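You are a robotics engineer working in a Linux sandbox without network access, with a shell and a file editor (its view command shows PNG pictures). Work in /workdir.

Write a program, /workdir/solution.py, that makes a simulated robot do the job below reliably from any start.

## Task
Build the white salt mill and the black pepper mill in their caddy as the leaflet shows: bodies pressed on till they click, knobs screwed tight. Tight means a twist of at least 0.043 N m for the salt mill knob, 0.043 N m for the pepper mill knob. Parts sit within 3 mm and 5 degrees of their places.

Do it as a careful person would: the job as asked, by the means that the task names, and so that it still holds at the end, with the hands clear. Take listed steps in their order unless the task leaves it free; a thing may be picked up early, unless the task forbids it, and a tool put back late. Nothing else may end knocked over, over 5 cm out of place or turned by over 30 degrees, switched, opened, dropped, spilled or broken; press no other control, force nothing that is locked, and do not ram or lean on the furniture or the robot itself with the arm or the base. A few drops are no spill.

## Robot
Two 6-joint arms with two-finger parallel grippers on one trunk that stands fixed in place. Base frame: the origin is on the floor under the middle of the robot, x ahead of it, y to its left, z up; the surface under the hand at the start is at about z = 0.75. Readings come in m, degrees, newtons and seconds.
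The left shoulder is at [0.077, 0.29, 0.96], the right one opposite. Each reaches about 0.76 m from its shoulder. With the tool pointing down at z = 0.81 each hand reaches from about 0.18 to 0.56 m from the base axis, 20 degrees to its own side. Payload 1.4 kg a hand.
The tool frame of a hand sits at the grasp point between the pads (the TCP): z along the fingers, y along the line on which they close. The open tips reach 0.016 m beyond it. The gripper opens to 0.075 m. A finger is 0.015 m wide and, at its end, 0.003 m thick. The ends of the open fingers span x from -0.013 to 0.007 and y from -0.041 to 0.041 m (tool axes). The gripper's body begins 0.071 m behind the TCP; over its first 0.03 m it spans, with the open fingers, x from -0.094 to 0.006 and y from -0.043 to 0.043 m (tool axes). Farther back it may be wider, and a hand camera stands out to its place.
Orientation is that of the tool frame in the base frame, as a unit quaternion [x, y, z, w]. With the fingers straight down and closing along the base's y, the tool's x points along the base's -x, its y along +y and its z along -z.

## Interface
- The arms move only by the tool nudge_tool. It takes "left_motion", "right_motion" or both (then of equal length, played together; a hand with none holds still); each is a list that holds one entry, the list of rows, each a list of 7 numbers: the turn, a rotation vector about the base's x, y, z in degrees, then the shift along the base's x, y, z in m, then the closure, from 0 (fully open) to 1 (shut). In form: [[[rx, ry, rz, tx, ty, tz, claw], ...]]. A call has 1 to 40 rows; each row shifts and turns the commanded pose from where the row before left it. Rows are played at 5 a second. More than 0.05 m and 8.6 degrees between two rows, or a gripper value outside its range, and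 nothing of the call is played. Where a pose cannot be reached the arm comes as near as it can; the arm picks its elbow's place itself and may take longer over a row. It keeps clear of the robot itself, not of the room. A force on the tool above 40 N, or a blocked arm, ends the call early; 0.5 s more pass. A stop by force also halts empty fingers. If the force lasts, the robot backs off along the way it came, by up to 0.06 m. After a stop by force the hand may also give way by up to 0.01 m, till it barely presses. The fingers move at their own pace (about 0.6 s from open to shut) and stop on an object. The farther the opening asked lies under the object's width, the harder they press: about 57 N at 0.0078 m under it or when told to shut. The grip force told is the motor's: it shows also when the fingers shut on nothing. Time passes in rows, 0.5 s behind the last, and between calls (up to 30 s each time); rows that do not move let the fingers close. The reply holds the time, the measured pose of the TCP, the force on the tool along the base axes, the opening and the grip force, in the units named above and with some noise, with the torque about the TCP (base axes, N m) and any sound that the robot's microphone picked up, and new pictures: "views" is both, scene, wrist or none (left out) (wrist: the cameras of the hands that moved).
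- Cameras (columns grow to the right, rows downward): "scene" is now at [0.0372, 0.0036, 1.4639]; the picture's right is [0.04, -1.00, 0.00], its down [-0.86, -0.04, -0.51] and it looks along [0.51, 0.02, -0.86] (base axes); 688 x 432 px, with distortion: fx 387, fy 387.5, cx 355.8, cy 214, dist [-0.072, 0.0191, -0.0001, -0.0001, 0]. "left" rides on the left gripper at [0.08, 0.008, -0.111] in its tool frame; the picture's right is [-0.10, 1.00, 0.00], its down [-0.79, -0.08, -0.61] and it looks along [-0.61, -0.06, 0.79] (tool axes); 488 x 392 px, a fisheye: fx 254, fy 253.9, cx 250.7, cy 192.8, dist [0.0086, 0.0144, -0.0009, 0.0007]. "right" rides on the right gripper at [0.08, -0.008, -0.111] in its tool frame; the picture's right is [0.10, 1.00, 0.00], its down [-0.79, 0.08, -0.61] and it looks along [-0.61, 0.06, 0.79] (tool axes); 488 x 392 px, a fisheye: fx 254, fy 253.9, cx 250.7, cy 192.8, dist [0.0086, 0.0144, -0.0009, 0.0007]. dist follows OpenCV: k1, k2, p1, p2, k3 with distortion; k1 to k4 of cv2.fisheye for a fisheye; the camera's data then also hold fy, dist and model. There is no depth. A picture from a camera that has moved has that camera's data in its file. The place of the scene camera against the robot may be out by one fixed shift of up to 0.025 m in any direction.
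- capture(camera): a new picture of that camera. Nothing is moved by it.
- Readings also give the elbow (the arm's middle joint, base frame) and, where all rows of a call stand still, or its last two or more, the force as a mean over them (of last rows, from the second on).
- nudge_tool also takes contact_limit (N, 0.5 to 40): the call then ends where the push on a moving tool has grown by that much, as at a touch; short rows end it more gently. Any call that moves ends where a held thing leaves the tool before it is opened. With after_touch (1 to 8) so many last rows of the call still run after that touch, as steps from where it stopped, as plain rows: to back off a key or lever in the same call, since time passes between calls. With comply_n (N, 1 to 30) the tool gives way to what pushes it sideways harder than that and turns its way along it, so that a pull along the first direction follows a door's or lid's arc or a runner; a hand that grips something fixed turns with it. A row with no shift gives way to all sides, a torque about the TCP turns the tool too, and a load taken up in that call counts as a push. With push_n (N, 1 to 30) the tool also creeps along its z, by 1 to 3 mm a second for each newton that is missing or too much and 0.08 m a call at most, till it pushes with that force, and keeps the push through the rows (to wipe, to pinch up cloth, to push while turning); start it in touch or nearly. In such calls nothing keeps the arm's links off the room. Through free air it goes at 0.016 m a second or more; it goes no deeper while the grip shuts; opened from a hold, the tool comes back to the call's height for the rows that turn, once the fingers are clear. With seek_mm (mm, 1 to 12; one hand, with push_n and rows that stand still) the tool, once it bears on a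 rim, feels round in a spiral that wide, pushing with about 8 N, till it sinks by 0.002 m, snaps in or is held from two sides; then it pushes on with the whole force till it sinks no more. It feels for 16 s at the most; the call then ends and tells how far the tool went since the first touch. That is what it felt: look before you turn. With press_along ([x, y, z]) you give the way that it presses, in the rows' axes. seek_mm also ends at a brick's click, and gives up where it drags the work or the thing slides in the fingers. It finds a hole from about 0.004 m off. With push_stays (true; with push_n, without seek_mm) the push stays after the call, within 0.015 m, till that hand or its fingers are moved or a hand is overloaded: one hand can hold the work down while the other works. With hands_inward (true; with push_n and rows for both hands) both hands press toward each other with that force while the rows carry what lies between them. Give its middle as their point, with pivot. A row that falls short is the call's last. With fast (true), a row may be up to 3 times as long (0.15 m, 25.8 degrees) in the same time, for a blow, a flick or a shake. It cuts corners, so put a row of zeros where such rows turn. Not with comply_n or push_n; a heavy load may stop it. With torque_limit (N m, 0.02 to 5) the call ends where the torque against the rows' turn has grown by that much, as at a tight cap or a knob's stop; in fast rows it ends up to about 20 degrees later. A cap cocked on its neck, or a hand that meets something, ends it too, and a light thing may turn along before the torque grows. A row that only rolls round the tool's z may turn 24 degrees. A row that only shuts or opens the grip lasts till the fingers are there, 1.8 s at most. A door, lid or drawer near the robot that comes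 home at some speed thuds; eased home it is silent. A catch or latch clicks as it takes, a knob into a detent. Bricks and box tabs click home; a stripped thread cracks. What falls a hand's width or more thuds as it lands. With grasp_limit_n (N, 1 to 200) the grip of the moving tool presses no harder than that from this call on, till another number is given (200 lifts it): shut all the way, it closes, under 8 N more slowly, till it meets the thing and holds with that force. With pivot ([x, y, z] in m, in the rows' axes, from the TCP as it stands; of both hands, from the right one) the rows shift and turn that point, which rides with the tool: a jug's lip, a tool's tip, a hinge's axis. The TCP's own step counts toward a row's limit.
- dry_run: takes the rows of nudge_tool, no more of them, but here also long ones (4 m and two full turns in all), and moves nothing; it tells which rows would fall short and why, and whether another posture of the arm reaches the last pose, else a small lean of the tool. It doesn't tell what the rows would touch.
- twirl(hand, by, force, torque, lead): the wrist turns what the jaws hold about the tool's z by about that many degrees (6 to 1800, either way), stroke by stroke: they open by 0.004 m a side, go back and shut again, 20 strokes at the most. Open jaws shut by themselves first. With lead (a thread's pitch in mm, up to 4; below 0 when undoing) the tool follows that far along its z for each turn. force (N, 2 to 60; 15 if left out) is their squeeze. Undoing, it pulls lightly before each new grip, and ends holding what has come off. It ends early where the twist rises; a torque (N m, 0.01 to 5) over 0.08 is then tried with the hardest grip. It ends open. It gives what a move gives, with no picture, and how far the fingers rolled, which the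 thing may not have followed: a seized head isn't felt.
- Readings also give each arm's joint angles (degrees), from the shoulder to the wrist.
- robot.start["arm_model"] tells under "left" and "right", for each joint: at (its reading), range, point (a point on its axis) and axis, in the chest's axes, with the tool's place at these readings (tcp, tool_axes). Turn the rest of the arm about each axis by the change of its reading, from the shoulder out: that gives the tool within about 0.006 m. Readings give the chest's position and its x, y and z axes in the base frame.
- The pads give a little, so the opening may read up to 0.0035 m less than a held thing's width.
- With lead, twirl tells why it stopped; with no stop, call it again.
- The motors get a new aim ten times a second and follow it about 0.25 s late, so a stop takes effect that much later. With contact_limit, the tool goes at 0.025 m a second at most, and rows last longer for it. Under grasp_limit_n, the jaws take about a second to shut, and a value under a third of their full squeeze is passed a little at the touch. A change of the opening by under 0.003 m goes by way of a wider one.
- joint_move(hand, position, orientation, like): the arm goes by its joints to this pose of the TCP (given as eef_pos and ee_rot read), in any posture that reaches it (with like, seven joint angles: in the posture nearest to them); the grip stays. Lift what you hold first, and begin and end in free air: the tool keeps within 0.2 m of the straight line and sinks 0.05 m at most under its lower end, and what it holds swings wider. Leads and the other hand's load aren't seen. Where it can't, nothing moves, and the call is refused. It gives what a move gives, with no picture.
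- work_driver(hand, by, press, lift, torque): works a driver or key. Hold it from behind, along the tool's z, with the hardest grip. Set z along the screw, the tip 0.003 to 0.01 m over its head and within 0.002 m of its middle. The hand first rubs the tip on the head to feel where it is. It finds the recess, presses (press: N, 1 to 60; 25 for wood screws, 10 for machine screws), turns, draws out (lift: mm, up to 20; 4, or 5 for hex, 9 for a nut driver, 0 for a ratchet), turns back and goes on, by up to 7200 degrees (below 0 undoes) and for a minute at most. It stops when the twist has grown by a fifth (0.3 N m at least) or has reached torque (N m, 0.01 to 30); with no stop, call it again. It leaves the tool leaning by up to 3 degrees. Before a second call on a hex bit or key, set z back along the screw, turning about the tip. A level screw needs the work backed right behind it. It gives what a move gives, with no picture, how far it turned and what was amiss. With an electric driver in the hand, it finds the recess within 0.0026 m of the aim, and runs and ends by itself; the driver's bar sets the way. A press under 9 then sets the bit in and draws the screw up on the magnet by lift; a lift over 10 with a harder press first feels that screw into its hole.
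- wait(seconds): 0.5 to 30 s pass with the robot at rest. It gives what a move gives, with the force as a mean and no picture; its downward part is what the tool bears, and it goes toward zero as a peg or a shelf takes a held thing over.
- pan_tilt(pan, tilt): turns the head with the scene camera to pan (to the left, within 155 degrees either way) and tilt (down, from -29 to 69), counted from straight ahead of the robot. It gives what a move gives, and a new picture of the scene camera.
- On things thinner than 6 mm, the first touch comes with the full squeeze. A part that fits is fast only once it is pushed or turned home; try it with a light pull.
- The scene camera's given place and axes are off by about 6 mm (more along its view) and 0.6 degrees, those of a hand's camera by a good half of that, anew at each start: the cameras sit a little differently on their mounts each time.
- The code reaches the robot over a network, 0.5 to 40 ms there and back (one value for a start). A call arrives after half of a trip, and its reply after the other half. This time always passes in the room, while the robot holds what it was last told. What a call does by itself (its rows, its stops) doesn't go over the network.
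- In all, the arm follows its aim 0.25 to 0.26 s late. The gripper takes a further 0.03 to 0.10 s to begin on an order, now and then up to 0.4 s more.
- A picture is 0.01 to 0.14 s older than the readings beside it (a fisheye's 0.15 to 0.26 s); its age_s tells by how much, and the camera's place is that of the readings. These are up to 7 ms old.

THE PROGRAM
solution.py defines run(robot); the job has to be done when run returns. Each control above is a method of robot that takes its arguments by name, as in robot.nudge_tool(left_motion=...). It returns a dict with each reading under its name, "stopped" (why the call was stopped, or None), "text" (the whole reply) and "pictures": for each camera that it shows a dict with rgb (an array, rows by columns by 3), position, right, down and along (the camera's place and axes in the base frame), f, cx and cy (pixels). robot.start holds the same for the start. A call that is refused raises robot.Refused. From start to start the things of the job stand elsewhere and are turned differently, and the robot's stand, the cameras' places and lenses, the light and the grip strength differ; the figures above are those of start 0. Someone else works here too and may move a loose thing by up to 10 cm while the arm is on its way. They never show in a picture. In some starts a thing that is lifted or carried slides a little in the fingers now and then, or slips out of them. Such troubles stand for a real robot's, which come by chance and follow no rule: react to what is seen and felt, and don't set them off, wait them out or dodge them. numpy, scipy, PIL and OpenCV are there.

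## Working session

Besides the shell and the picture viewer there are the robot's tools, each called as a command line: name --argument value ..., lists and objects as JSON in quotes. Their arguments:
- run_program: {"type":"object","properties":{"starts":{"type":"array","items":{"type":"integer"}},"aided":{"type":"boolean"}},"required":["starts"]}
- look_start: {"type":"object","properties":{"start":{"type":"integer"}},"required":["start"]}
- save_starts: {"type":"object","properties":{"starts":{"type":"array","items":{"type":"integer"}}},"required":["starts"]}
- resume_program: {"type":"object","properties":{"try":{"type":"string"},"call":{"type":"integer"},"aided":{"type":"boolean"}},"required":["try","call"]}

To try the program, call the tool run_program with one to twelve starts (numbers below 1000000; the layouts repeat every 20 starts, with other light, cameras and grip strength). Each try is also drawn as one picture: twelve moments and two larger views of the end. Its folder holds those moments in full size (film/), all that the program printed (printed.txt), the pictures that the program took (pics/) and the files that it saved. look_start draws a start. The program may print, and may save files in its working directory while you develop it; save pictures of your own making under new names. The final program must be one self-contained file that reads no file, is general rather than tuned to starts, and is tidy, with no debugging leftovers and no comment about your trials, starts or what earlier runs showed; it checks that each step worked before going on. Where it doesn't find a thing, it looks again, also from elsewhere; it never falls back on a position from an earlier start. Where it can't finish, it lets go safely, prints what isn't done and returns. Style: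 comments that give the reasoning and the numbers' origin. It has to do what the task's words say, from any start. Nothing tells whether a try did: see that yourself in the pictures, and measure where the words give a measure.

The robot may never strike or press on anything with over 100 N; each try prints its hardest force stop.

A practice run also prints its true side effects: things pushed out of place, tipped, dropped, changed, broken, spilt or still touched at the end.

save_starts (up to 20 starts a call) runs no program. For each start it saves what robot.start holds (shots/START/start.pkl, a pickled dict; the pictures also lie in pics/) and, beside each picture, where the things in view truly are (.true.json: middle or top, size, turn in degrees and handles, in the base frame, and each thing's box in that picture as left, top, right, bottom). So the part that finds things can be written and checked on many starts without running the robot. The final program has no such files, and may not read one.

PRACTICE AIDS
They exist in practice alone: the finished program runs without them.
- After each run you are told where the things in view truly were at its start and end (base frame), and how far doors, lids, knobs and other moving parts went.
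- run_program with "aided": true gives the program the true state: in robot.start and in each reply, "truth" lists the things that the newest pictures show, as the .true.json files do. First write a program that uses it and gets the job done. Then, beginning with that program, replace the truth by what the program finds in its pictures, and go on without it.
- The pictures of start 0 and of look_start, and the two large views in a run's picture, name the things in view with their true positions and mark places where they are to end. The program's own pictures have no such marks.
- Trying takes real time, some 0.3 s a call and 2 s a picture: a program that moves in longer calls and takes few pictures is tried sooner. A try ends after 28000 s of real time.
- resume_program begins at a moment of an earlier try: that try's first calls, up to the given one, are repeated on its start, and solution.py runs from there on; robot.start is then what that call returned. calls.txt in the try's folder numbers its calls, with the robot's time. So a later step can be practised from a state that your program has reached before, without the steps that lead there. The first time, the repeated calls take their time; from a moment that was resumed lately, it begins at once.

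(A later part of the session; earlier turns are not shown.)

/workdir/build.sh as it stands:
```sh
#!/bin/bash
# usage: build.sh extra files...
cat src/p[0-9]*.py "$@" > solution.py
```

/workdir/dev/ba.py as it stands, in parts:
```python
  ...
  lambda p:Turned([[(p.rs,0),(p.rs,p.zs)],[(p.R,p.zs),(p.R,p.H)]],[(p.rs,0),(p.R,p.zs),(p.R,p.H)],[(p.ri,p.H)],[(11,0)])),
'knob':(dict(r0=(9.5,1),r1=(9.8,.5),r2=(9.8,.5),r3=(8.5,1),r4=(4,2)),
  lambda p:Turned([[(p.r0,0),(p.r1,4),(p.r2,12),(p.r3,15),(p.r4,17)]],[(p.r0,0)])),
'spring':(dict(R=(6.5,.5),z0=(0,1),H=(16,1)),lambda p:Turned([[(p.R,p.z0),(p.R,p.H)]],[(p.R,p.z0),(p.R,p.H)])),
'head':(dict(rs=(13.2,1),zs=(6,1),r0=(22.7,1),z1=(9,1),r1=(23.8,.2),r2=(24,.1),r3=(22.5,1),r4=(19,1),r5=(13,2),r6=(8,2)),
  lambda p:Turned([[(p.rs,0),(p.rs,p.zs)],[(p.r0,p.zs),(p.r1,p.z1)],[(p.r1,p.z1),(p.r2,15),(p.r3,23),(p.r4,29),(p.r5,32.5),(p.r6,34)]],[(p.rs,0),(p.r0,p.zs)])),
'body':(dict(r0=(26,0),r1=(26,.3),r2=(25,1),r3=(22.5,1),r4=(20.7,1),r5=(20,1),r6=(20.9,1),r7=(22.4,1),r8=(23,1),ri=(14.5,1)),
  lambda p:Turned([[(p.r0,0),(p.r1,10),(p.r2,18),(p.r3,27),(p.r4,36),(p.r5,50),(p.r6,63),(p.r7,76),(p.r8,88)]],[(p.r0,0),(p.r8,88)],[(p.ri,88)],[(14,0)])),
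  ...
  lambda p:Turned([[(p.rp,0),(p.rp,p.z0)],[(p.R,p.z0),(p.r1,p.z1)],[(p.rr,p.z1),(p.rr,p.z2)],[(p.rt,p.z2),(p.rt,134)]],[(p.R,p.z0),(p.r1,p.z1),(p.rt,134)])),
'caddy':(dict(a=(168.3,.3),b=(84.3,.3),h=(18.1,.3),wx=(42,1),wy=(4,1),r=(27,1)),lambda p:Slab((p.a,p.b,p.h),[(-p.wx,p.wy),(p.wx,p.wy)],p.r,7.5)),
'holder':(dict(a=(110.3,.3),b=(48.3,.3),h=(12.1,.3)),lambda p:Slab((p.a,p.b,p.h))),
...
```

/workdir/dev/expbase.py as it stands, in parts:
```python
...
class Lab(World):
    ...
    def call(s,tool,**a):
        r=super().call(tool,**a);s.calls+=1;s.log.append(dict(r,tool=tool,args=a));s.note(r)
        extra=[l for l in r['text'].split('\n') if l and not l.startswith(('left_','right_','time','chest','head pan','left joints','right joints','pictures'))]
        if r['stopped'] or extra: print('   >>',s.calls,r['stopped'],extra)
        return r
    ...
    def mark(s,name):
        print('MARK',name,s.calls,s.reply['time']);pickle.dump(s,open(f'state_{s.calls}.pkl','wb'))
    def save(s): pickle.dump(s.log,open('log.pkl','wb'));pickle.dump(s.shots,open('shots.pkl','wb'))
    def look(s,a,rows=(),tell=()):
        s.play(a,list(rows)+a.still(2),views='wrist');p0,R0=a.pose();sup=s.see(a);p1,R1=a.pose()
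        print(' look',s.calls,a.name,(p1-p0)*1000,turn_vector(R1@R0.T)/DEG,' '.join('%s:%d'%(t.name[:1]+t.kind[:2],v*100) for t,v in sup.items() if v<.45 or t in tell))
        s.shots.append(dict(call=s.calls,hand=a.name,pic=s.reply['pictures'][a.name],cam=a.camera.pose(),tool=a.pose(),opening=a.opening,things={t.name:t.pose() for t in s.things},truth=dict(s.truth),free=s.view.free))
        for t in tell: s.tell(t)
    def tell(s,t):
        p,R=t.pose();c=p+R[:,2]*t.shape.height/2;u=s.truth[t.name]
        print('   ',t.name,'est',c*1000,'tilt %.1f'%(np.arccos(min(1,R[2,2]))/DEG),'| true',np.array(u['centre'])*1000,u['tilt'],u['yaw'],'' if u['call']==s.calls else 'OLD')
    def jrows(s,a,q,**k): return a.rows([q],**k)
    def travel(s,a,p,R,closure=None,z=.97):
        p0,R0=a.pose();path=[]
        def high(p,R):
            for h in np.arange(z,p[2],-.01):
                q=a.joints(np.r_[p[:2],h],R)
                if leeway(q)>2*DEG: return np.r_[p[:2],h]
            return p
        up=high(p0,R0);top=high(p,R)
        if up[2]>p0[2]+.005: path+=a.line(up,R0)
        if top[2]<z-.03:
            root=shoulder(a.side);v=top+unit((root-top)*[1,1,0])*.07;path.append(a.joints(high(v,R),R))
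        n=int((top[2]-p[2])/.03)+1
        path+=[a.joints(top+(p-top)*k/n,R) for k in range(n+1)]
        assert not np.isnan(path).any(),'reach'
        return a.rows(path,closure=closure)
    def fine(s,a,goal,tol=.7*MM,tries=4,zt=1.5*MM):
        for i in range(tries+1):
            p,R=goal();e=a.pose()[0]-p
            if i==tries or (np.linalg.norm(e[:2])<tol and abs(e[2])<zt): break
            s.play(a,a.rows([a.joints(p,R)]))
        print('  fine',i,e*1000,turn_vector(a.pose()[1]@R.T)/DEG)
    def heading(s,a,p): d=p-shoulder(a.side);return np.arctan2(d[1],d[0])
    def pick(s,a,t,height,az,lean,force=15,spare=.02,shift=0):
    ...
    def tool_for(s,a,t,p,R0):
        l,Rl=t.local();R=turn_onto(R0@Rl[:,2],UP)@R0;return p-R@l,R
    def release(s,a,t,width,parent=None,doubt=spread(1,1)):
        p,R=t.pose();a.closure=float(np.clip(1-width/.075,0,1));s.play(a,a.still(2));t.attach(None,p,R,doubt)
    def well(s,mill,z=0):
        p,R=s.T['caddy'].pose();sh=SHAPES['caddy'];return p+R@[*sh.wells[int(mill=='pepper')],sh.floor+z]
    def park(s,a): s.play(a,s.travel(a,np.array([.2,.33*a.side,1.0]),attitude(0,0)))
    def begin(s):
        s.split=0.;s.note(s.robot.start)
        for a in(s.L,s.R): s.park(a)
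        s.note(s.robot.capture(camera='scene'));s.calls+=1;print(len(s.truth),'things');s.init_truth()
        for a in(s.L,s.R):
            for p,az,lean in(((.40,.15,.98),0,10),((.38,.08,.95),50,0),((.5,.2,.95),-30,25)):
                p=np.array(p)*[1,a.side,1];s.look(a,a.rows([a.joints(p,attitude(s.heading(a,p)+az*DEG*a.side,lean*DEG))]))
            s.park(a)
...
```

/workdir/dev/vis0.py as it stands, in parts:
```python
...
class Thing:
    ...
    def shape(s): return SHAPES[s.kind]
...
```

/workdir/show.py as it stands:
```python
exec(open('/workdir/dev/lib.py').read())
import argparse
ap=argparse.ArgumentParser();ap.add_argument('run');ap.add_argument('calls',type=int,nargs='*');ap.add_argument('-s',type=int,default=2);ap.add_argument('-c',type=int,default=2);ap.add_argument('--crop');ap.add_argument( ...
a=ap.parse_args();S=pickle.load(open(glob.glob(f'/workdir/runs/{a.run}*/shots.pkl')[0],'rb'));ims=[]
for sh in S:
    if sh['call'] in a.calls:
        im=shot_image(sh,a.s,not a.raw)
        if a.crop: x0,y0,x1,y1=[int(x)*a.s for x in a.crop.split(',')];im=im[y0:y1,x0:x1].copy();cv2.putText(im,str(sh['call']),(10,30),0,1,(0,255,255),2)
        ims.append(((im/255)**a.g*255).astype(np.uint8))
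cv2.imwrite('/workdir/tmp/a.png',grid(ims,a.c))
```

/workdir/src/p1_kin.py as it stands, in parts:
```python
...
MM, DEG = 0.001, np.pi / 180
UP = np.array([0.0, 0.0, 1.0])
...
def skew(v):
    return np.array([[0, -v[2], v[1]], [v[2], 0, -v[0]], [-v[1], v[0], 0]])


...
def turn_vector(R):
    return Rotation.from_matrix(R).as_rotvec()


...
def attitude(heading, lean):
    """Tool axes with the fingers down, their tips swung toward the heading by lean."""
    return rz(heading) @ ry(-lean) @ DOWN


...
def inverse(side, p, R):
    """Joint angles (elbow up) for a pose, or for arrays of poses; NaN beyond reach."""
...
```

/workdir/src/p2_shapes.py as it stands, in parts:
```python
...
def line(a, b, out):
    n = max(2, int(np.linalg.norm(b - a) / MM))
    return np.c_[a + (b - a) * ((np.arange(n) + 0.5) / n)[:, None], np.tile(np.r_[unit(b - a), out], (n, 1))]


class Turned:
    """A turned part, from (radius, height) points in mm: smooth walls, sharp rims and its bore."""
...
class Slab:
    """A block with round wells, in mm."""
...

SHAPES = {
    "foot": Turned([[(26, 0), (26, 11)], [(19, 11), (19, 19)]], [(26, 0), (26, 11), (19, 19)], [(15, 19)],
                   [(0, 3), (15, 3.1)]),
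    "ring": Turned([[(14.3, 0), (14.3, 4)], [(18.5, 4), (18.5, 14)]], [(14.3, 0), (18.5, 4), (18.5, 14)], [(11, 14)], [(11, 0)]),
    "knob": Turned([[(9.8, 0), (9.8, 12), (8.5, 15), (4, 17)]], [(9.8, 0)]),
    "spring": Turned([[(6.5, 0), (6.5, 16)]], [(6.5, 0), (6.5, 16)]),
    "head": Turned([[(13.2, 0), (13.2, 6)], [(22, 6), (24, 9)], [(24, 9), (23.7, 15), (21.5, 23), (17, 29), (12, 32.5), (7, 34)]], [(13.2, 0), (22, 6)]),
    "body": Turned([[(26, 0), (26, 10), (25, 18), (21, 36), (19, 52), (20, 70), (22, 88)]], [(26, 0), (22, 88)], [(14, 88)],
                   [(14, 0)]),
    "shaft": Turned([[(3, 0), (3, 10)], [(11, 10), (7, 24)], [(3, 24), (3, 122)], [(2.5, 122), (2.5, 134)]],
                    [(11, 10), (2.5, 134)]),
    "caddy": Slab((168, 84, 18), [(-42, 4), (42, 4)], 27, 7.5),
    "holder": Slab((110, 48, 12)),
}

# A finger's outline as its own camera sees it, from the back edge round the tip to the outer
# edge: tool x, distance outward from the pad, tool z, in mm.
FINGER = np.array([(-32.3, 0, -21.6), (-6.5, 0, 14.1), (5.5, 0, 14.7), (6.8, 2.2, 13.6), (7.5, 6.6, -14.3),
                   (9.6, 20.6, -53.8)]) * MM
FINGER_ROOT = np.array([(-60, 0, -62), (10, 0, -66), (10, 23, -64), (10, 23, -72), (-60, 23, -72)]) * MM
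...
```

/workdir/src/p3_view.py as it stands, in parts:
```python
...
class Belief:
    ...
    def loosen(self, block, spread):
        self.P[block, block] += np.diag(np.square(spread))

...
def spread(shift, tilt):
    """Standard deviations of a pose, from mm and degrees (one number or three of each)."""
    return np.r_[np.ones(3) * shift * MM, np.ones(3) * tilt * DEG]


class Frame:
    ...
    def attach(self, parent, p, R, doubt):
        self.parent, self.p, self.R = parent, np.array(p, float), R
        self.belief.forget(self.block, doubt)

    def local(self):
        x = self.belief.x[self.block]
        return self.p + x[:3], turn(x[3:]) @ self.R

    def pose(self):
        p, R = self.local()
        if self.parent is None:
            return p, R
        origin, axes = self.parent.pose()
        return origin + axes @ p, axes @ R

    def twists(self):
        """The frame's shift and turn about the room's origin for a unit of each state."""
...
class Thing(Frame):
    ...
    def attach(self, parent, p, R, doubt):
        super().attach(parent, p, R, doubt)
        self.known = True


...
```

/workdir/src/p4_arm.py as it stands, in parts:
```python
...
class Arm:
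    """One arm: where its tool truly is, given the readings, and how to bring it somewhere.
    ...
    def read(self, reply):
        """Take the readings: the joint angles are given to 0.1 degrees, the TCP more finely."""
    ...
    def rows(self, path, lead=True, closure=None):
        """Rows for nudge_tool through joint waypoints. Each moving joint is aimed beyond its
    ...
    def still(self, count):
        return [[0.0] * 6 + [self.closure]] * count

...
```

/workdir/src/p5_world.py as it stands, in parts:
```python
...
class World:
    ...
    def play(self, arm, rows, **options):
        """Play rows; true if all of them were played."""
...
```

View /workdir/tmp/a.png

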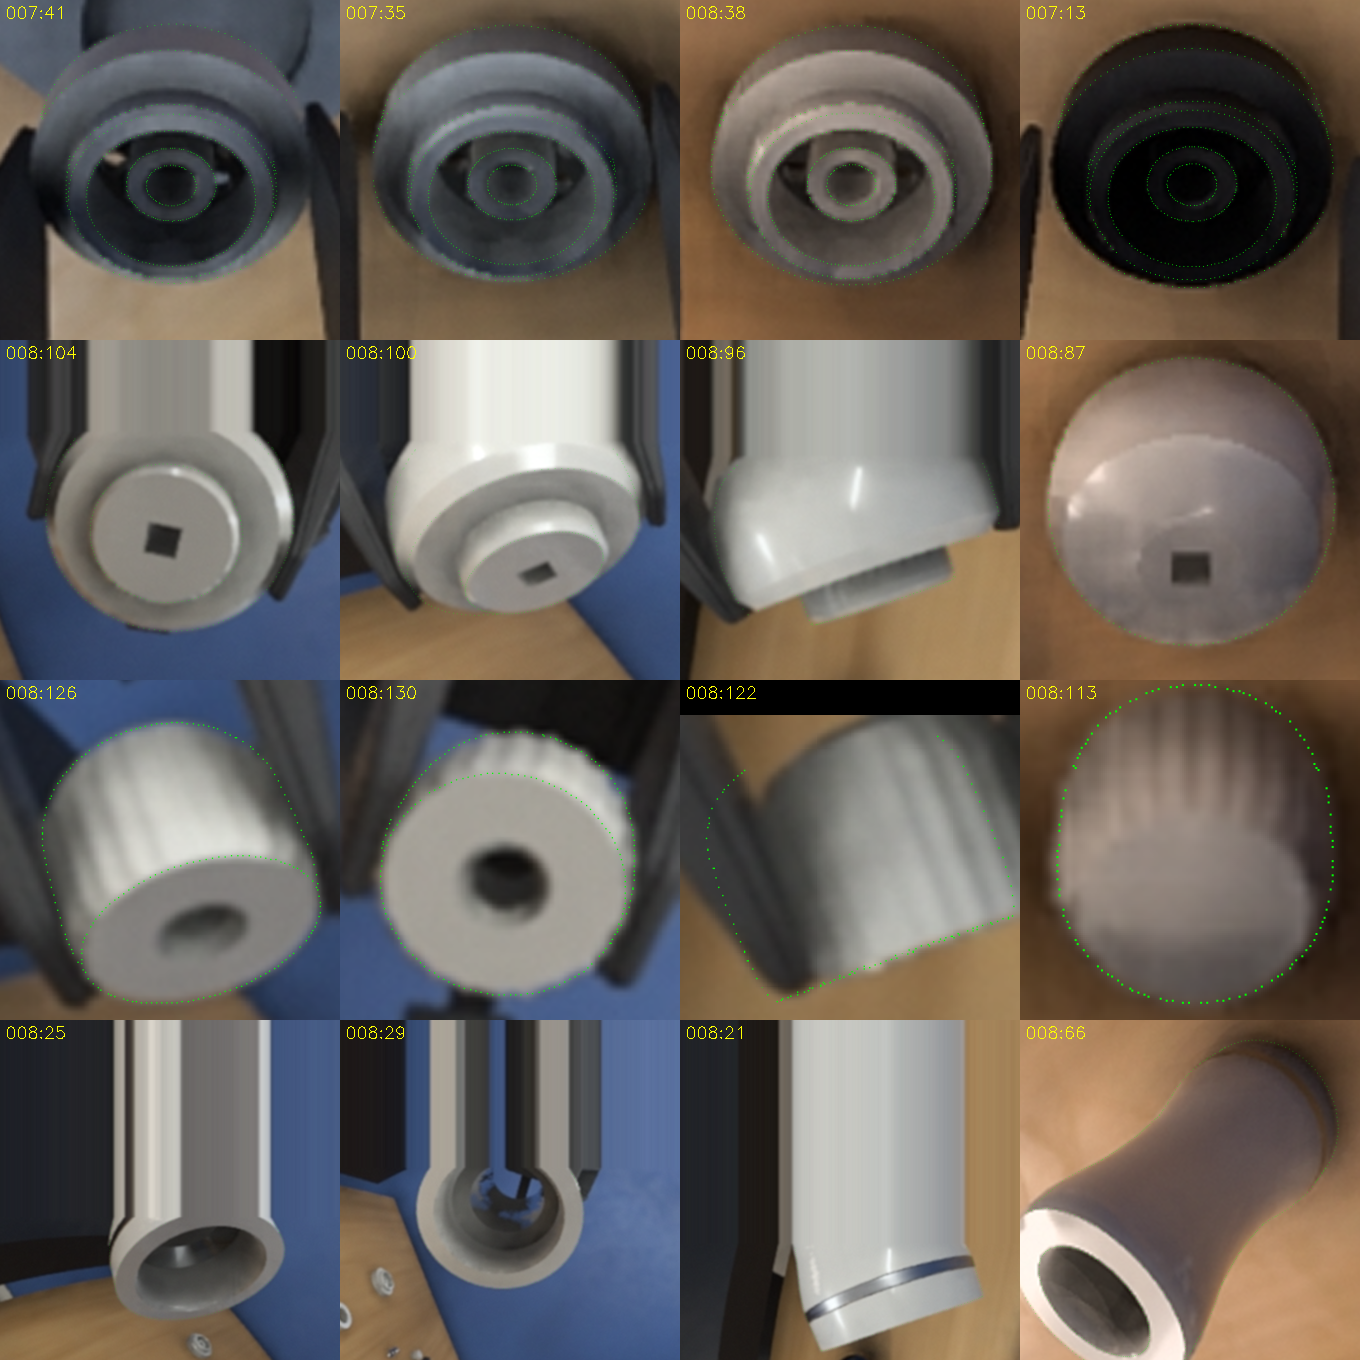

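```bash
cd /workdir; export OMP_NUM_THREADS=1; python3 - <<'E'
import re
s=open('dev/ba.py').read()
a=s.index("'knob':(");b=s.index("'spring':(")
s=s[:a]+"""'knob':(dict(r0=(9.5,.5),r1=(9.9,.3),r2=(9.5,.5),z2=(14,1),r3=(8,1),r4=(5,2)),
  lambda p:Turned([[(p.r0,0),(p.r1,4),(p.r1,10),(p.r2,p.z2)],[(p.r2,p.z2),(p.r3,15.8),(p.r4,17)]],[(p.r0,0),(p.r2,p.z2)])),
"""+s[b:]
a=s.index("'head':(");b=s.index("'body':(")
s=s[:a]+"""'head':(dict(rs=(13.6,1),zs=(6,1),r0=(23.2,1),r1=(23.8,.2),r2=(24,.1),r3=(22.8,1),z3=(22,2),r4=(18,1),r6=(9,2)),
  lambda p:Turned([[(p.rs,0),(p.rs,p.zs)],[(p.r0,p.zs),(p.r1,9),(p.r2,15),(p.r3,p.z3)],[(p.r3,p.z3),(p.r4,29.5),(p.r6,34)]],[(p.rs,0),(p.r0,p.zs),(p.r3,p.z3)])),
"""+s[b:]
open('dev/ba.py','w').write(s)
E
python3 dev/ba.py knob | cut -c1-250 & python3 dev/ba.py head| cut -c1-250; wait
python3 - <<'E'
import cv2,numpy as np
a=[cv2.imread(f'tmp/ba_{k}.png') for k in('head','knob')]
cv2.imwrite('tmp/a.png',np.vstack([x[340:680] for x in a]))
E
```

```text
knob 110 115 sup 0.73 r0=9.51(0.09) r1=9.96(0.09) r2=9.47(0.10) z2=14.06(0.11) r3=7.99(0.28) r4=4.73(1.23) swell [-0.28 -0.41]
knob 108 115 sup 0.76 r0=9.52(0.09) r1=10.07(0.09) r2=9.18(0.10) z2=14.45(0.11) r3=7.96(0.29) r4=5.05(1.47) swell [-0.23 -0.4 ]
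[('008:126', np.float64(0.79)), ('008:130', np.float64(0.79)), ('008:122', np.float64(0.54)), ('008:118', np.float64(0.72)), ('008:134', np.float64(0.69)), ('008:113', np.float64(0.64)), ('008:137', np.float64(0.64)), ('008:139', np.float64(0.49)), (
head 124 128 sup 0.68 rs=13.63(0.06) zs=6.08(0.06) r0=23.30(0.08) r1=23.92(0.08) r2=24.16(0.07) r3=23.17(0.08) z3=21.91(0.11) r4=18.24(0.17) r6=5.72(1.08) swell [-0.2  -0.38]
head 124 128 sup 0.69 rs=13.52(0.06) zs=6.22(0.06) r0=23.15(0.08) r1=23.78(0.08) r2=24.05(0.07) r3=23.85(0.07) z3=20.68(0.11) r4=18.53(0.17) r6=5.14(1.59) swell [-0.2  -0.43]
[('008:104', np.float64(0.77)), ('008:100', np.float64(0.58)), ('008:96', np.float64(0.74)), ('008:108', np.float64(0.68)), ('008:92', np.float64(0.67)), ('008:87', np.float64(0.74)), ('008:111', np.float64(0.82)), ('008:86', np.float64(0.79)), ('008
```

View /workdir/tmp/a.png

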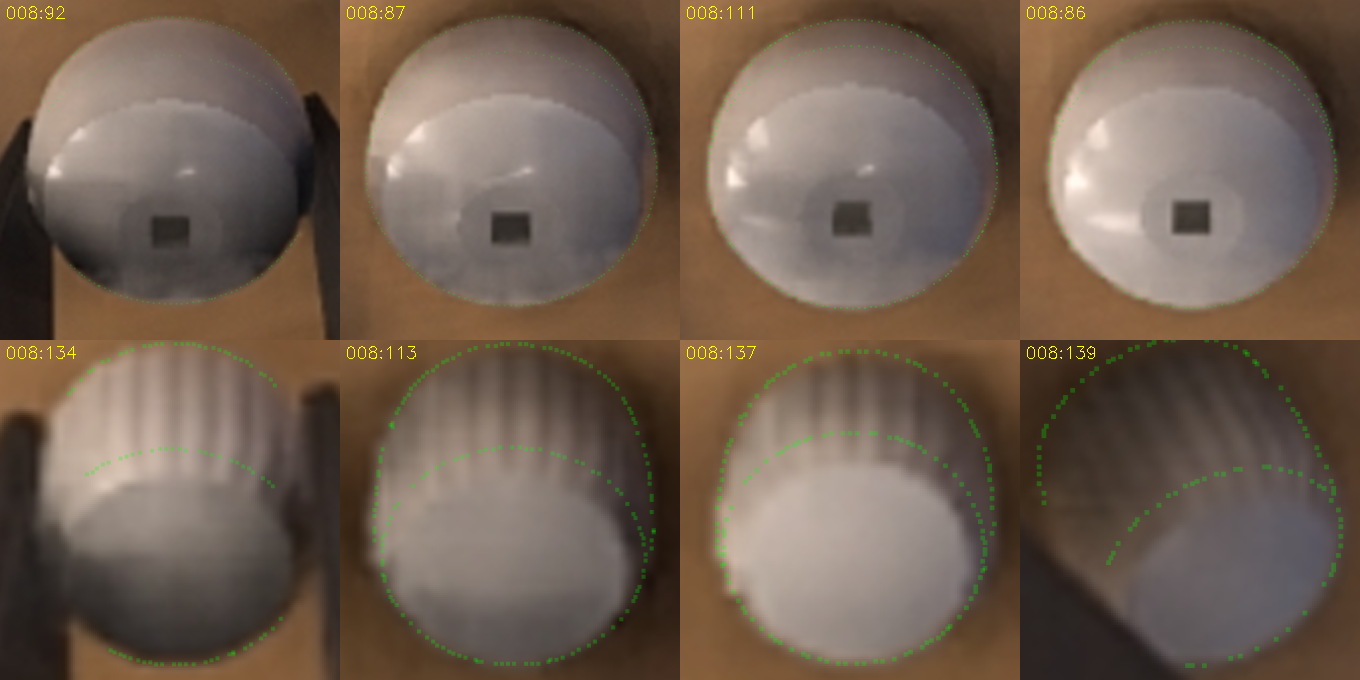

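```bash
cd /workdir; export OMP_NUM_THREADS=1; python3 - <<'E'
import re
s=open('dev/ba.py').read()
a=s.index("'knob':(");b=s.index("'spring':(")
s=s[:a]+"""'knob':(dict(r0=(9.5,.5),r1=(9.8,.3),r2=(9.5,.5),r3=(8,1),H=(17,.3)),
  lambda p:Turned([[(p.r0,0),(p.r1,4),(p.r1,10),(p.r2,14),(p.r3,p.H)]],[(p.r0,0),(p.r3,p.H)])),
"""+s[b:]
a=s.index("'head':(");b=s.index("'body':(")
s=s[:a]+"""'head':(dict(rs=(13.6,1),zs=(6,1),r0=(23.2,1),r1=(23.8,.2),r2=(24,.1),r3=(22.8,1),z4=(28,2),r4=(20,1),r5=(15,1),r6=(8,.5)),
  lambda p:Turned([[(p.rs,0),(p.rs,p.zs)],[(p.r0,p.zs),(p.r1,9),(p.r2,15),(p.r3,22),(p.r4,p.z4)],[(p.r4,p.z4),(p.r5,31.5),(p.r6,34)]],[(p.rs,0),(p.r0,p.zs),(p.r4,p.z4)])),
"""+s[b:]
open('dev/ba.py','w').write(s)
E
python3 dev/ba.py knob | cut -c1-250 & python3 dev/ba.py head| cut -c1-250; wait
python3 - <<'E'
import cv2,numpy as np
a=[cv2.imread(f'tmp/ba_{k}.png') for k in('head','knob')]
cv2.imwrite('tmp/a.png',np.vstack([x[340:680] for x in a]))
E
```

```text
knob 112 115 sup 0.76 r0=9.38(0.09) r1=9.78(0.08) r2=9.26(0.11) r3=8.15(0.09) H=16.16(0.11) swell [-0.05 -0.22]
knob 112 115 sup 0.87 r0=9.44(0.08) r1=9.89(0.08) r2=9.17(0.13) r3=8.30(0.09) H=15.61(0.10) swell [-0.13 -0.22]
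[('008:126', np.float64(0.85)), ('008:130', np.float64(0.71)), ('008:122', np.float64(0.73)), ('008:118', np.float64(0.87)), ('008:134', np.float64(0.83)), ('008:113', np.float64(0.75)), ('008:137', np.float64(0.81)), ('008:139', np.float64(0.69)), (
head 124 128 sup 0.81 rs=13.60(0.06) zs=6.07(0.06) r0=23.29(0.08) r1=23.88(0.08) r2=24.09(0.07) r3=22.85(0.09) z4=27.45(0.11) r4=20.36(0.07) r5=14.00(0.42) r6=7.99(0.50) swell [-0.1  -0.31]
head 124 128 sup 0.84 rs=13.58(0.06) zs=6.12(0.07) r0=23.35(0.08) r1=23.86(0.09) r2=24.10(0.07) r3=22.84(0.10) z4=27.36(0.10) r4=20.40(0.07) r5=13.98(0.38) r6=7.93(0.49) swell [-0.13 -0.31]
[('008:104', np.float64(0.78)), ('008:100', np.float64(0.58)), ('008:96', np.float64(0.73)), ('008:108', np.float64(0.82)), ('008:92', np.float64(0.84)), ('008:87', np.float64(0.86)), ('008:111', np.float64(0.82)), ('008:86', np.float64(0.83)), ('008
```

View /workdir/tmp/a.png

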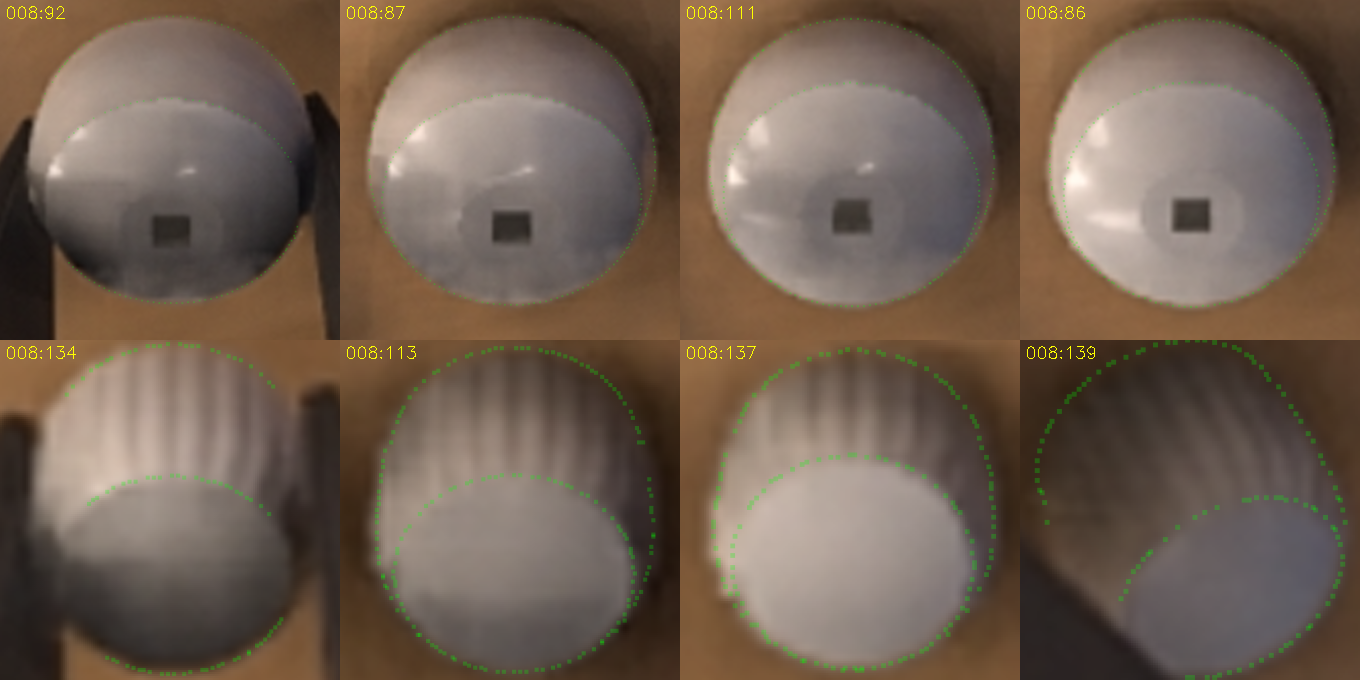

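```bash
cd /workdir; export OMP_NUM_THREADS=1; python3 - <<'E'
s=open('src/p2_shapes.py').read()
a=s.index('SHAPES = {');b=s.index("# A finger's outline")
s=s[:a]+'''SHAPES = {
    "foot": Turned([[(26, 1), (26, 12)], [(18.6, 12), (18.7, 17), (18, 19)]],
                   [(26, 1), (26, 12), (18, 19), (8, 14)], [(14.8, 19), (4.5, 14)], [(0, 13.3), (14.8, 13.4)]),
    "ring": Turned([[(13.9, 0), (13.9, 4)], [(18.5, 4), (18.5, 14)]],
                   [(13.9, 0), (18.5, 4), (18.5, 14)], [(11.5, 14)], [(11.5, 0)]),
    "knob": Turned([[(9.4, 0), (9.8, 4), (9.8, 10), (9.1, 14), (8.2, 15.6)], [(8.2, 15.6), (1, 17)]],
                   [(9.4, 0), (8.2, 15.6)]),
    "spring": Turned([[(6.2, 0), (6.2, 16)]], [(6.2, 0.2), (6.2, 15.8)]),
    "head": Turned([[(13.6, 0), (13.6, 6)], [(23.3, 6), (23.8, 9), (24, 15), (22.8, 22), (20.4, 27.4)],
                    [(20.4, 27.4), (14, 31.5), (8, 34)]], [(13.6, 0), (23.3, 6), (20.4, 27.4)]),
    "body": Turned([[(26, 0), (26, 10), (25, 18), (22.5, 27), (20.7, 36), (20, 50), (20.8, 63), (22.8, 76), (23, 88)]],
                   [(26, 0), (23, 88)], [(14.5, 88)], [(14.5, 0)]),
    "shaft": Turned([[(3.4, 0), (3.4, 10)], [(11, 10.3), (6.5, 24)], [(2.8, 24), (2.8, 122)], [(2.3, 122), (2.3, 134)]],
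                    [(11, 10.3), (6.5, 24), (2.3, 134)]),
    "caddy": Slab((168, 84, 18), [(-43, 4), (43, 4)], 27.7, 7.5),
    "holder": Slab((110, 48, 12)),
}

'''+s[b:]
open('src/p2_shapes.py','w').write(s)
s=open('dev/ba.py').read()
s+='''
print('dz',np.median([s.b.x[:3]*1000 for s in S if s.sup>.5],axis=0))
'''
open('dev/ba.py','w').write(s)
E
for s in 3 4; do python3 dev/replay3.py $s | tail -2 & done; wait; python3 dev/replay3.py 12 | tail -2;  python3 dev/ba.py caddy | cut -c1-250 & python3 dev/ba.py holder| cut -c1-250; wait; python3 zoom.py 008:87,108,92:caddy -w 200 -n 460
```

```text
[[-0.   -0.46  0.12  0.17 -0.25  1.22 -0.16  0.23 -0.59 -0.12  0.84 -0.09 -0.23 -0.08  0.05 -0.62]
 [ 0.28  0.01  0.45 -0.06  0.09 -0.45 -0.67  0.31 -0.19 -0.12 -0.39  0.65  0.25 -0.04 -0.45  0.32]]
[[ 0.6   0.12  0.05  0.54  0.01 -0.1  -0.67  0.24 -0.03 -0.02 -0.32 -0.38 -0.11  0.1  -0.03  0.03]
 [-0.79  0.46  0.41  0.65  0.63 -0.6   0.35 -0.31  0.06 -0.21  0.6   0.21  0.12 -1.18 -0.86  0.46]]
[[ 0.04  0.07  0.33 -0.1  -0.11  0.98 -0.02 -0.26 -0.39 -0.04 -0.18 -0.01  0.12  0.02 -0.16 -0.3 ]
 [ 0.24  0.67  0.04  0.75  0.34 -0.16 -0.57 -0.28  0.05  0.08 -0.19 -0.18  0.15 -0.72 -0.44  0.23]]
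holder 52 54 sup 0.88 a=110.21(0.20) b=48.01(0.19) h=11.26(0.09) swell [ 0. -0.]
holder 52 54 sup 0.91 a=110.22(0.20) b=48.07(0.19) h=11.22(0.08) swell [0.   0.02]
[('008:164', np.float64(0.95)), ('008:167', np.float64(0.9)), ('008:163', np.float64(0.93)), ('008:86', np.float64(0.86)), ('003:26', np.float64(0.9)), ('003:24', np.float64(0.15)), ('003:25', np.float64(0.19)), ('003:73', np.float64(0.93)), ('003:11
dz [ 0.19 -0.11  0.08]
caddy 66 66 sup 0.82 a=168.41(0.17) b=83.52(0.15) h=16.13(0.10) wx=43.09(0.05) wy=4.06(0.04) r=27.89(0.09) swell [0.   0.25]
caddy 66 66 sup 0.90 a=168.37(0.16) b=83.52(0.14) h=15.93(0.07) wx=43.21(0.04) wy=4.02(0.04) r=27.90(0.08) swell [0.   0.32]
[('008:87', np.float64(0.9)), ('008:108', np.float64(0.92)), ('008:92', np.float64(0.93)), ('008:111', np.float64(0.92)), ('008:86', np.float64(0.93)), ('003:16', np.float64(0.91)), ('003:72', np.float64(0.9)), ('007:5', np.float64(0.77)), ('007:9', 
dz [0.31 0.09 0.52]
```

View /workdir/tmp/a.png

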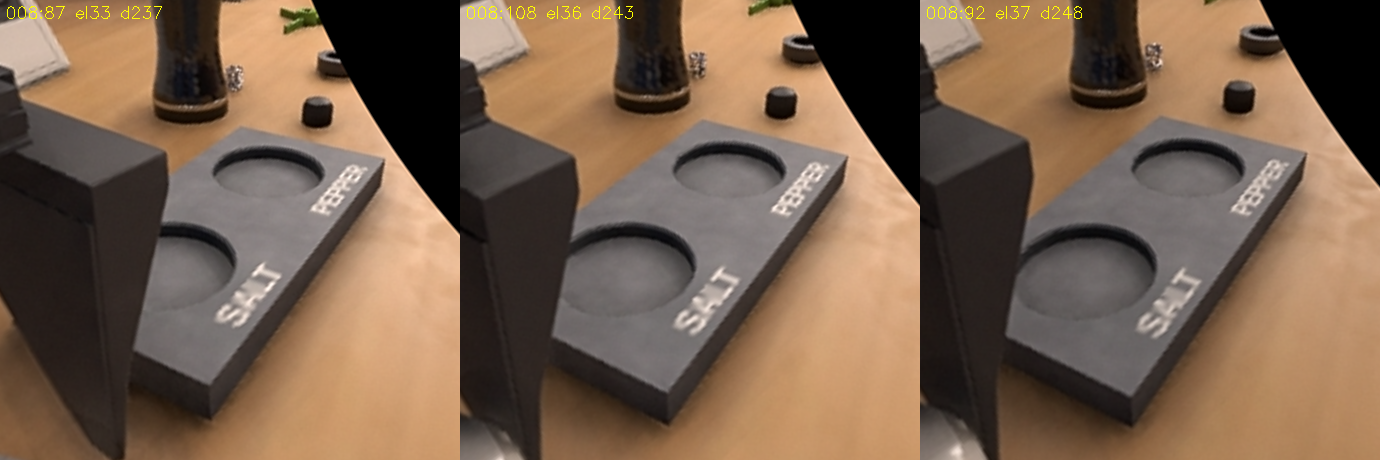

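```bash
cd /workdir; export OMP_NUM_THREADS=1; sed -i 's/Slab((168, 84, 18), \[(-43, 4), (43, 4)\], 27.7, 7.5)/Slab((168, 83.6, 16.2), [(-43, 4), (43, 4)], 27.7, 6)/; s/Slab((110, 48, 12))/Slab((110, 48, 11.3))/' src/p2_shapes.py; sed -i 's/h=(18.1,.3)/h=(16.3,1)/' dev/ba.py
for s in 3 4; do python3 dev/replay3.py $s | sed 's/np.float64//g' & done; wait; python3 dev/replay3.py 12 | tail -2;  python3 dev/ba.py caddy | cut -c1-150
```

```text
{'caddy': (0.87), 'salt spring': (0.75), 'pepper foot': (0.92), 'pepper ring': (0.92), 'pepper head': (0.85), 'salt knob': (0.75), 'pepper body': (0.86), 'pepper knob': (0.9), 'holder': (0.9), 'salt foot': (0.82), 'salt shaft': (0.87), 'salt head': (0.77), 'pepper shaft': (0.88), 'pepper spring': (0.78), 'salt body': (0.85), 'salt ring': (0.87)}
[[ 0.3  -0.48  0.06  0.32 -0.19  1.18 -0.02  0.14 -0.66 -0.15  0.78 -0.32 -0.21 -0.3   0.02 -0.44]
 [ 0.22 -0.13  0.38 -0.21  0.05 -0.46 -0.43  0.28  0.04  0.06 -0.3   0.38  0.15 -0.03 -0.18  0.18]]
{'caddy': (0.81), 'salt foot': (0.81), 'salt shaft': (0.86), 'salt spring': (0.73), 'salt head': (0.72), 'pepper shaft': (0.86), 'pepper ring': (0.83), 'pepper spring': (0.66), 'pepper head': (0.74), 'salt body': (0.79), 'salt knob': (0.7), 'pepper body': (0.88), 'holder': (0.87), 'salt ring': (0.83), 'pepper knob': (0.87), 'pepper foot': (0.81)}
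[[ 0.87  0.09  0.08  0.41 -0.08 -0.08 -0.6   0.26 -0.05 -0.06 -0.31 -0.32 -0.16  0.04 -0.19  0.1 ]
 [-1.06  0.35  0.36  0.56  0.53 -0.65  0.41 -0.32  0.23 -0.19  0.52  0.23  0.04 -0.8  -0.51  0.3 ]]
[[ 0.45 -0.1   0.36  0.04 -0.16  0.85 -0.03 -0.29 -0.47 -0.06 -0.18  0.08 -0.01  0.08 -0.29 -0.28]
 [ 0.16  0.48  0.05  0.54  0.29 -0.13 -0.48 -0.19  0.09  0.09 -0.15 -0.16  0.23 -0.66 -0.39  0.24]]
caddy 66 66 sup 0.86 a=168.28(0.17) b=83.41(0.15) h=15.79(0.08) wx=43.07(0.05) wy=4.05(0.04) r=27.91(0.09) swell [0.   0.29]
caddy 66 66 sup 0.90 a=168.24(0.16) b=83.49(0.14) h=15.76(0.07) wx=43.16(0.04) wy=4.03(0.04) r=27.87(0.08) swell [0.   0.32]
[('008:87', np.float64(0.9)), ('008:108', np.float64(0.92)), ('008:92', np.float64(0.94)), ('008:111', np.float64(0.92)), ('008:86', np.float64(0.93))
dz [0.22 0.2  0.3 ]
```

```bash
cd /workdir; export OMP_NUM_THREADS=1; sed -i 's/Slab((168, 83.6, 16.2), \[(-43, 4), (43, 4)\], 27.7, 6)/Slab((168, 83.6, 16), [(-43, 4), (43, 4)], 27.7, 5.6)/' src/p2_shapes.py
python3 - <<'E'
s=open('dev/expbase.py').read()
s=s.replace("        for t in tell: s.tell(t)\n","""        for t in tell: s.tell(t)
        s.feed()
    def feed(s):
        b=s.belief
        for t in s.things:
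            u=s.truth[t.name]
            if u['call']!=s.calls or t.kind in('caddy','holder'): continue
            p,R=t.pose();c=p+R[:,2]*(t.shape.height/2-.0001);e=np.array(u['centre'])-c
            G=t.twists();H=G[:3]-skew(c)@G[3:];S=H@b.P@H.T
            if np.trace(S)<.0006**2 and np.abs(e).max()<.0009: continue
            if e@np.linalg.solve(S+np.eye(3)*.0004**2,e)>14:
                print('    loosen',t.name,e*1000)
                if isinstance(t.parent,Arm): b.loosen(t.parent.drift,Arm.DRIFT*2)
                b.loosen(t.block,np.r_[np.ones(3)*np.linalg.norm(e)*(.3 if t.parent else 1),0,0,0]);S=H@b.P@H.T
            K=b.P@H.T@np.linalg.inv(S+np.eye(3)*.00035**2);b.x+=K@e;b.P-=K@H@b.P;b.P=(b.P+b.P.T)/2
    def special(s,a,rows,**k):
        p0=a.read_pose[0];r=s.call('nudge_tool',**{a.name+'_motion':[rows]},**k);print('    moved',(a.read_pose[0]-p0)*1000,'aim was',(a.aim[0]-p0)*1000,'force',a.force,'t',r['time']);return r
    def lag(s,a,tag=''): print('    lag',tag,(inverse(a.side,*a.aim)-a.q)/DEG,(a.aim[0]-a.read_pose[0])*1000)
    def dry(s,a): s.calls+=1;print('    dry',s.robot.dry_run(**{a.name+'_motion':[a.still(1)]})['text'][:600])
""")
open('dev/expbase.py','w').write(s)
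E
cat > dev/exp4.py <<'E'
def run(robot):
    s=Lab(robot)
    try:
        s.begin();s.mark('begun');T=s.T
        for mill,a in(('pepper',s.R),('salt',s.L)):
            t=T[mill+' foot'];s.pick(a,t,.019,0,0)
            R0=attitude(s.heading(a,s.well(mill)),0);g=lambda up:(lambda:s.tool_for(a,t,s.well(mill,up),R0))
            s.look(a,s.travel(a,*g(.04)(),z=.92),[t])
            s.look(a,a.rows(a.line(*g(.011)(),step=.01)),[t]);s.fine(a,g(.010))
            s.play(a,a.rows(a.line(*g(0.001)(),step=.003)))
            s.look(a,[],[t])
            s.release(a,t,.075);t.attach(None,s.well(mill),np.eye(3),spread(np.array([1,1,.5]),0));s.look(a,a.rows(a.line(a.pose()[0]+UP*.04,a.pose()[1])),[t])
            print('  well',s.well(mill)*1000)
            if mill=='pepper': s.park(a)
        s.mark('feet')
        for mill,a,offs in(('pepper',s.L,[(0,0),(2,0),(0,3),(0,0)]),('salt',s.L,[(0,0)])):
            t=T[mill+' shaft'];s.pick(a,t,.072,0,25,spare=.03,force=60)
            R0=attitude(s.heading(a,s.well(mill)),25*DEG);f=T[mill+' foot'];g=lambda up,o=(0,0):(lambda:s.tool_for(a,t,f.pose()[0]+UP*up+np.r_[o,0]*MM,R0))
            s.look(a,s.travel(a,*g(.045)(),z=.93),[t,f])
            for o in offs:
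                s.look(a,a.rows(a.line(*g(.020,o)(),step=.01)),[t]);s.lag(a);s.fine(a,g(.017,o))
                s.look(a,[],[t]);print('  over',o,(t.pose()[0]-f.pose()[0])*1000)
                s.special(a,a.still(2),push_n=4,seek_mm=4,press_along=[0,0,-1])
                s.dry(a);a.aim=a.read_pose
                s.look(a,[],[t,f]);print('  in',(t.pose()[0]-f.pose()[0])*1000,t.local()[0]*1000,turn_vector(t.local()[1])/DEG)
                if o is not offs[-1]: s.play(a,a.rows(a.line(a.pose()[0]+UP*.02,a.pose()[1],step=.006)));s.lag(a)
            s.mark(mill+' shaft in')
            s.release(a,t,.03,doubt=spread(1,2));s.look(a,[],[t,f]);s.look(a,a.rows(a.line(a.pose()[0]+UP*.08,a.pose()[1],step=.015)),[t,f])
            s.mark(mill+' shaft')
    finally: s.save()
E
sed -i 's/\[(0,0),(2,0),(0,3),(0,0)\]/[[0,0],[2,0],[0,3],[0,0]]/' dev/exp4.py; ./build.sh dev/expbase.py dev/exp4.py; python3 dev/mock.py 4 | tail -3
```

```text
    salt shaft est [398.7 -18.2 844.4] tilt 0.0 | true [525. 117. 819.] 0 -87.0 OLD
    salt foot est [398.7 -18.2 769.9] tilt 0.0 | true [504. 216. 759.] 0 128.0 OLD
MARK salt shaft 85 119.7
```

run_program --starts '[4]' --aided true

```text
start 4: the program crashed; ended at 80 s after 36 calls; force stops 0; side effects: mill caddy is still touched; salt mill foot is still touched; picture: runs/009_start4/film.png
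truly, at the start (base frame, m): mill caddy middle [0.356, -0.012, 0.759], turned 177.0 degrees; salt mill foot middle [0.504, 0.216, 0.759], turned 128.0 degrees; salt grinder shaft middle [0.525, 0.117, 0.819], turned -87.0 degrees; salt grinder ring middle [0.695, 0.359, 0.757], turned -3.0 degrees; mill spring middle [0.425, 0.165, 0.758], turned 1.0 degrees; salt mill head middle [0.615, 0.033, 0.767], turned 9.0 degrees; pepper mill foot middle [0.384, -0.246, 0.759], turned -7.0 degrees; pepper grinder shaft middle [0.528, 0.057, 0.819], turned -87.0 degrees; pepper grinder ring middle [0.587, -0.246, 0.757], turned -12.0 degrees; mill spring middle [0.703, -0.303, 0.758], turned -147.0 degrees; pepper mill head middle [0.531, -0.154, 0.767], turned 16.0 degrees; salt mill body middle [0.516, 0.319, 0.794], turned -105.0 degrees; salt mill knob middle [0.405, 0.124, 0.758], turned -29.0 degrees; pepper mill body middle [0.53, -0.034, 0.794], turned 167.0 degrees; pepper mill knob middle [0.502, -0.241, 0.758], turned 51.0 degrees; shaft holder middle [0.527, 0.087, 0.756], turned -87.0 degrees
truly, at the end (base frame, m): mill caddy middle [0.356, -0.012, 0.759], turned 177.0 degrees; salt mill foot middle [0.377, 0.0, 0.777], turned 94.0 degrees; salt grinder shaft middle [0.572, 0.173, 0.764], turned -27.0 degrees; salt grinder ring middle [0.695, 0.359, 0.757], turned -3.0 degrees; mill spring middle [0.425, 0.165, 0.758], turned 1.0 degrees; salt mill head middle [0.615, 0.033, 0.767], turned 9.0 degrees; pepper mill foot middle [0.313, -0.014, 0.77], turned 32.0 degrees; pepper grinder shaft middle [0.528, 0.057, 0.819], turned -87.0 degrees; pepper grinder ring middle [0.587, -0.246, 0.757], turned -12.0 degrees; mill spring middle [0.703, -0.303,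 0.758], turned -147.0 degrees; pepper mill head middle [0.531, -0.154, 0.767], turned 16.0 degrees; salt mill body middle [0.516, 0.319, 0.794], turned -105.0 degrees; salt mill knob middle [0.405, 0.124, 0.758], turned -29.0 degrees; pepper mill body middle [0.53, -0.034, 0.794], turned 167.0 degrees; pepper mill knob middle [0.502, -0.241, 0.758], turned 51.0 degrees; shaft holder middle [0.527, 0.087, 0.756], turned -87.0 degrees
 0.0 | true [504. 216. 759.] 0 128.0 
  fine 2 [-2.5  0.8 -2.5] [0.1 0.4 0.2]
  grip salt foot 0.0515 10.1 at [-2.1 -0.6 -2.2]
 look 34 left [-1.6  2.4 -1.7] [0.1 0.4 0.2] sfo:75
    salt foot est [501.5 219.1 783.9] tilt 1.2 | true [501. 219. 784.] 1 128.0 
    in hand [-2.9 -0.1 -3.1] [0.3 0.1 0. ]
 look 35 left [ 1.8 -1.7  2.1] [-0.3 -0.3 -0.1] cca:17 sfo:76 ssh:7 ssp:5 she:22 pfo:16 psh:33 skn:7 hho:25
    salt foot est [389.3 -14.1 796. ] tilt 3.5 | true [405. -30. 819.] 2 94.0 
    loosen salt foot [ 15.7 -15.9  23.1]
    loosen salt shaft [ 47.1  55.4 -54.9]
 look 36 left [ 0.5 -1.1  1.1] [-0.2 -0.2 -0.1] cca:16 sfo:28 she:31 pfo:24 psh:16 phe:5 skn:3 pbo:10 hho:15
    salt foot est [412.5 -36.2 828.6] tilt 7.2 | true [377.   0. 777.] 0 94.0 
    loosen salt foot [-35.5  36.2 -51.5]
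  r = _umath_linalg.det(a, signature=signature)
Traceback (most recent call last):
  File "solution.py", line 887, in run
    s.look(a,a.rows(a.line(*g(.011)(),step=.01)),[t]);s.fine(a,g(.010))
                                                      ~~~~~~^^^^^^^^^^^
  File "solution.py", line 844, in fine
    s.play(a,a.rows([a.joints(p,R)]))
             ~~~~~~^^^^^^^^^^^^^^^^^
  File "solution.py", line 670, in rows
    steps = np.array([np.r_[turn_vector(b[1] @ a[1].T) / DEG, b[0] - a[0]]
                            ~~~~~~~~~~~^^^^^^^^^^^^^^^
  File "solution.py", line 28, in turn_vector
    return Rotation.from_matrix(R).as_rotvec()
           ~~~~~~~~~~~~~~~~~~~~^^^
  File "scipy/spatial/transform/_rotation.pyx", line 1159, in scipy.spatial.transform._rotation.Rotation.from_matrix
numpy.linalg.LinAlgError: SVD did not converge
```

```bash
cd /workdir; export OMP_NUM_THREADS=1; cat runs/009_start4/printed.txt | cut -c1-200 | head -48; python3 show.py 009 34 35 36 19 -s 1 -c 4
```

```text
16 things
 look 4 left [-3.5 -6.5  2. ] [-2.7 -3.1  4.3] 
 look 5 left [-1.1 -0.3 -3.9] [ 0.1 -0.2  0.2] 
 look 6 left [-0.9 -2.2 -0.3] [ 0.1  0.2 -0.2] 
 look 8 right [-2.3  1.4  0.8] [ 1.  -2.3 -0.9] 
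 look 9 right [ 2.1  0.5 -1.9] [-0.3 -0.2 -0.1] 
 look 10 right [-0.3 -0.4 -0.7] [-0.1  0.   0.2] 
MARK begun 11 30.7
 look 12 right [-3.1 -0.8 -0.3] [-0.3  0.1 -0. ] pfo:82 phe:29
    pepper foot est [ 383.9 -246.1  759.5] tilt 0.0 | true [ 384. -246.  759.] 0 -7.0 
 look 13 right [-0.3  0.9 -0.1] [-0.   0.   0.1] pfo:77
    pepper foot est [ 383.9 -246.2  759.5] tilt 0.0 | true [ 384. -246.  759.] 0 -7.0 
  fine 0 [-0.7 -0.9  0.3] [-0.1  0.2 -0.1]
  grip pepper foot 0.0511 13.3 at [-1.5  0.9 -0.4]
 look 16 right [ 0.1 -0.4 -0.7] [ 0.1  0.  -0.1] pfo:81
    pepper foot est [ 385.1 -247.   785.5] tilt 0.3 | true [ 385. -247.  786.] 0 -7.0 
    in hand [-1.5  0.1  0.2] [ 0.2 -0.1  0. ]
 look 17 right [-1.1 -0.5 -1.2] [-0.3  0.1 -0.1] pfo:81
    pepper foot est [310.  -12.7 808.5] tilt 0.4 | true [311. -12. 809.] 1 32.0 
 look 18 right [ 0.1  0.1 -0.9] [-0.2 -0.1  0.1] pfo:75
    pepper foot est [312.2 -14.8 779.9] tilt 0.1 | true [312. -15. 781.] 0 32.0 
  fine 4 [-0.4 -0.6 -1.5] [-0.1 -0.  -0.1]
 look 24 right [ 0.7 -0.5 -0.3] [-0.1 -0.1 -0.2] pfo:72
    pepper foot est [312.6 -14.4 772.6] tilt 0.2 | true [313. -14. 774.] 0 32.0 
 look 26 right [-0.1  0.2 -1.2] [-0. -0. -0.] pfo:77
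    pepper foot est [312.8 -14.2 769.8] tilt 0.0 | true [313. -14. 770.] 0 32.0 
  well [313.5 -13.3 760.4]
 look 28 left [-0.3  0.4  3.3] [-0.1 -0.6  0. ] sfo:80
    salt foot est [503.6 216.2 759.5] tilt 0.0 | true [504. 216. 759.] 0 128.0 
 look 29 left [-4.7 -0.8 -2.7] [-0.1  0.6 -0.1] sfo:73
    salt foot est [503.6 216.2 759.5] tilt 0.0 | true [504. 216. 759.] 0 128.0 
  fine 2 [-2.5  0.8 -2.5] [0.1 0.4 0.2]
  grip salt foot 0.0515 10.1 at [-2.1 -0.6 -2.2]
 look 34 left [-1.6  2.4 -1.7] [0.1 0.4 0.2] sfo:75
    salt foot est [501.5 219.1 783.9] tilt 1.2 | true [501. 219. 784.] 1 128.0 
    in hand [-2.9 -0.1 -3.1] [0.3 0.1 0. ]
 look 35 left [ 1.8 -1.7  2.1] [-0.3 -0.3 -0.1] cca:17 sfo:76 ssh:7 ssp:5 she:22 pfo:16 psh:33 skn:7 hho:25
    salt foot est [389.3 -14.1 796. ] tilt 3.5 | true [405. -30. 819.] 2 94.0 
    loosen salt foot [ 15.7 -15.9  23.1]
    loosen salt shaft [ 47.1  55.4 -54.9]
 look 36 left [ 0.5 -1.1  1.1] [-0.2 -0.2 -0.1] cca:16 sfo:28 she:31 pfo:24 psh:16 phe:5 skn:3 pbo:10 hho:15
    salt foot est [412.5 -36.2 828.6] tilt 7.2 | true [377.   0. 777.] 0 94.0 
    loosen salt foot [-35.5  36.2 -51.5]
numpy/linalg/_linalg.py:2431: RuntimeWarning: invalid value encountered in det
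  r = _umath_linalg.det(a, signature=signature)
Traceback (most recent call last):
```

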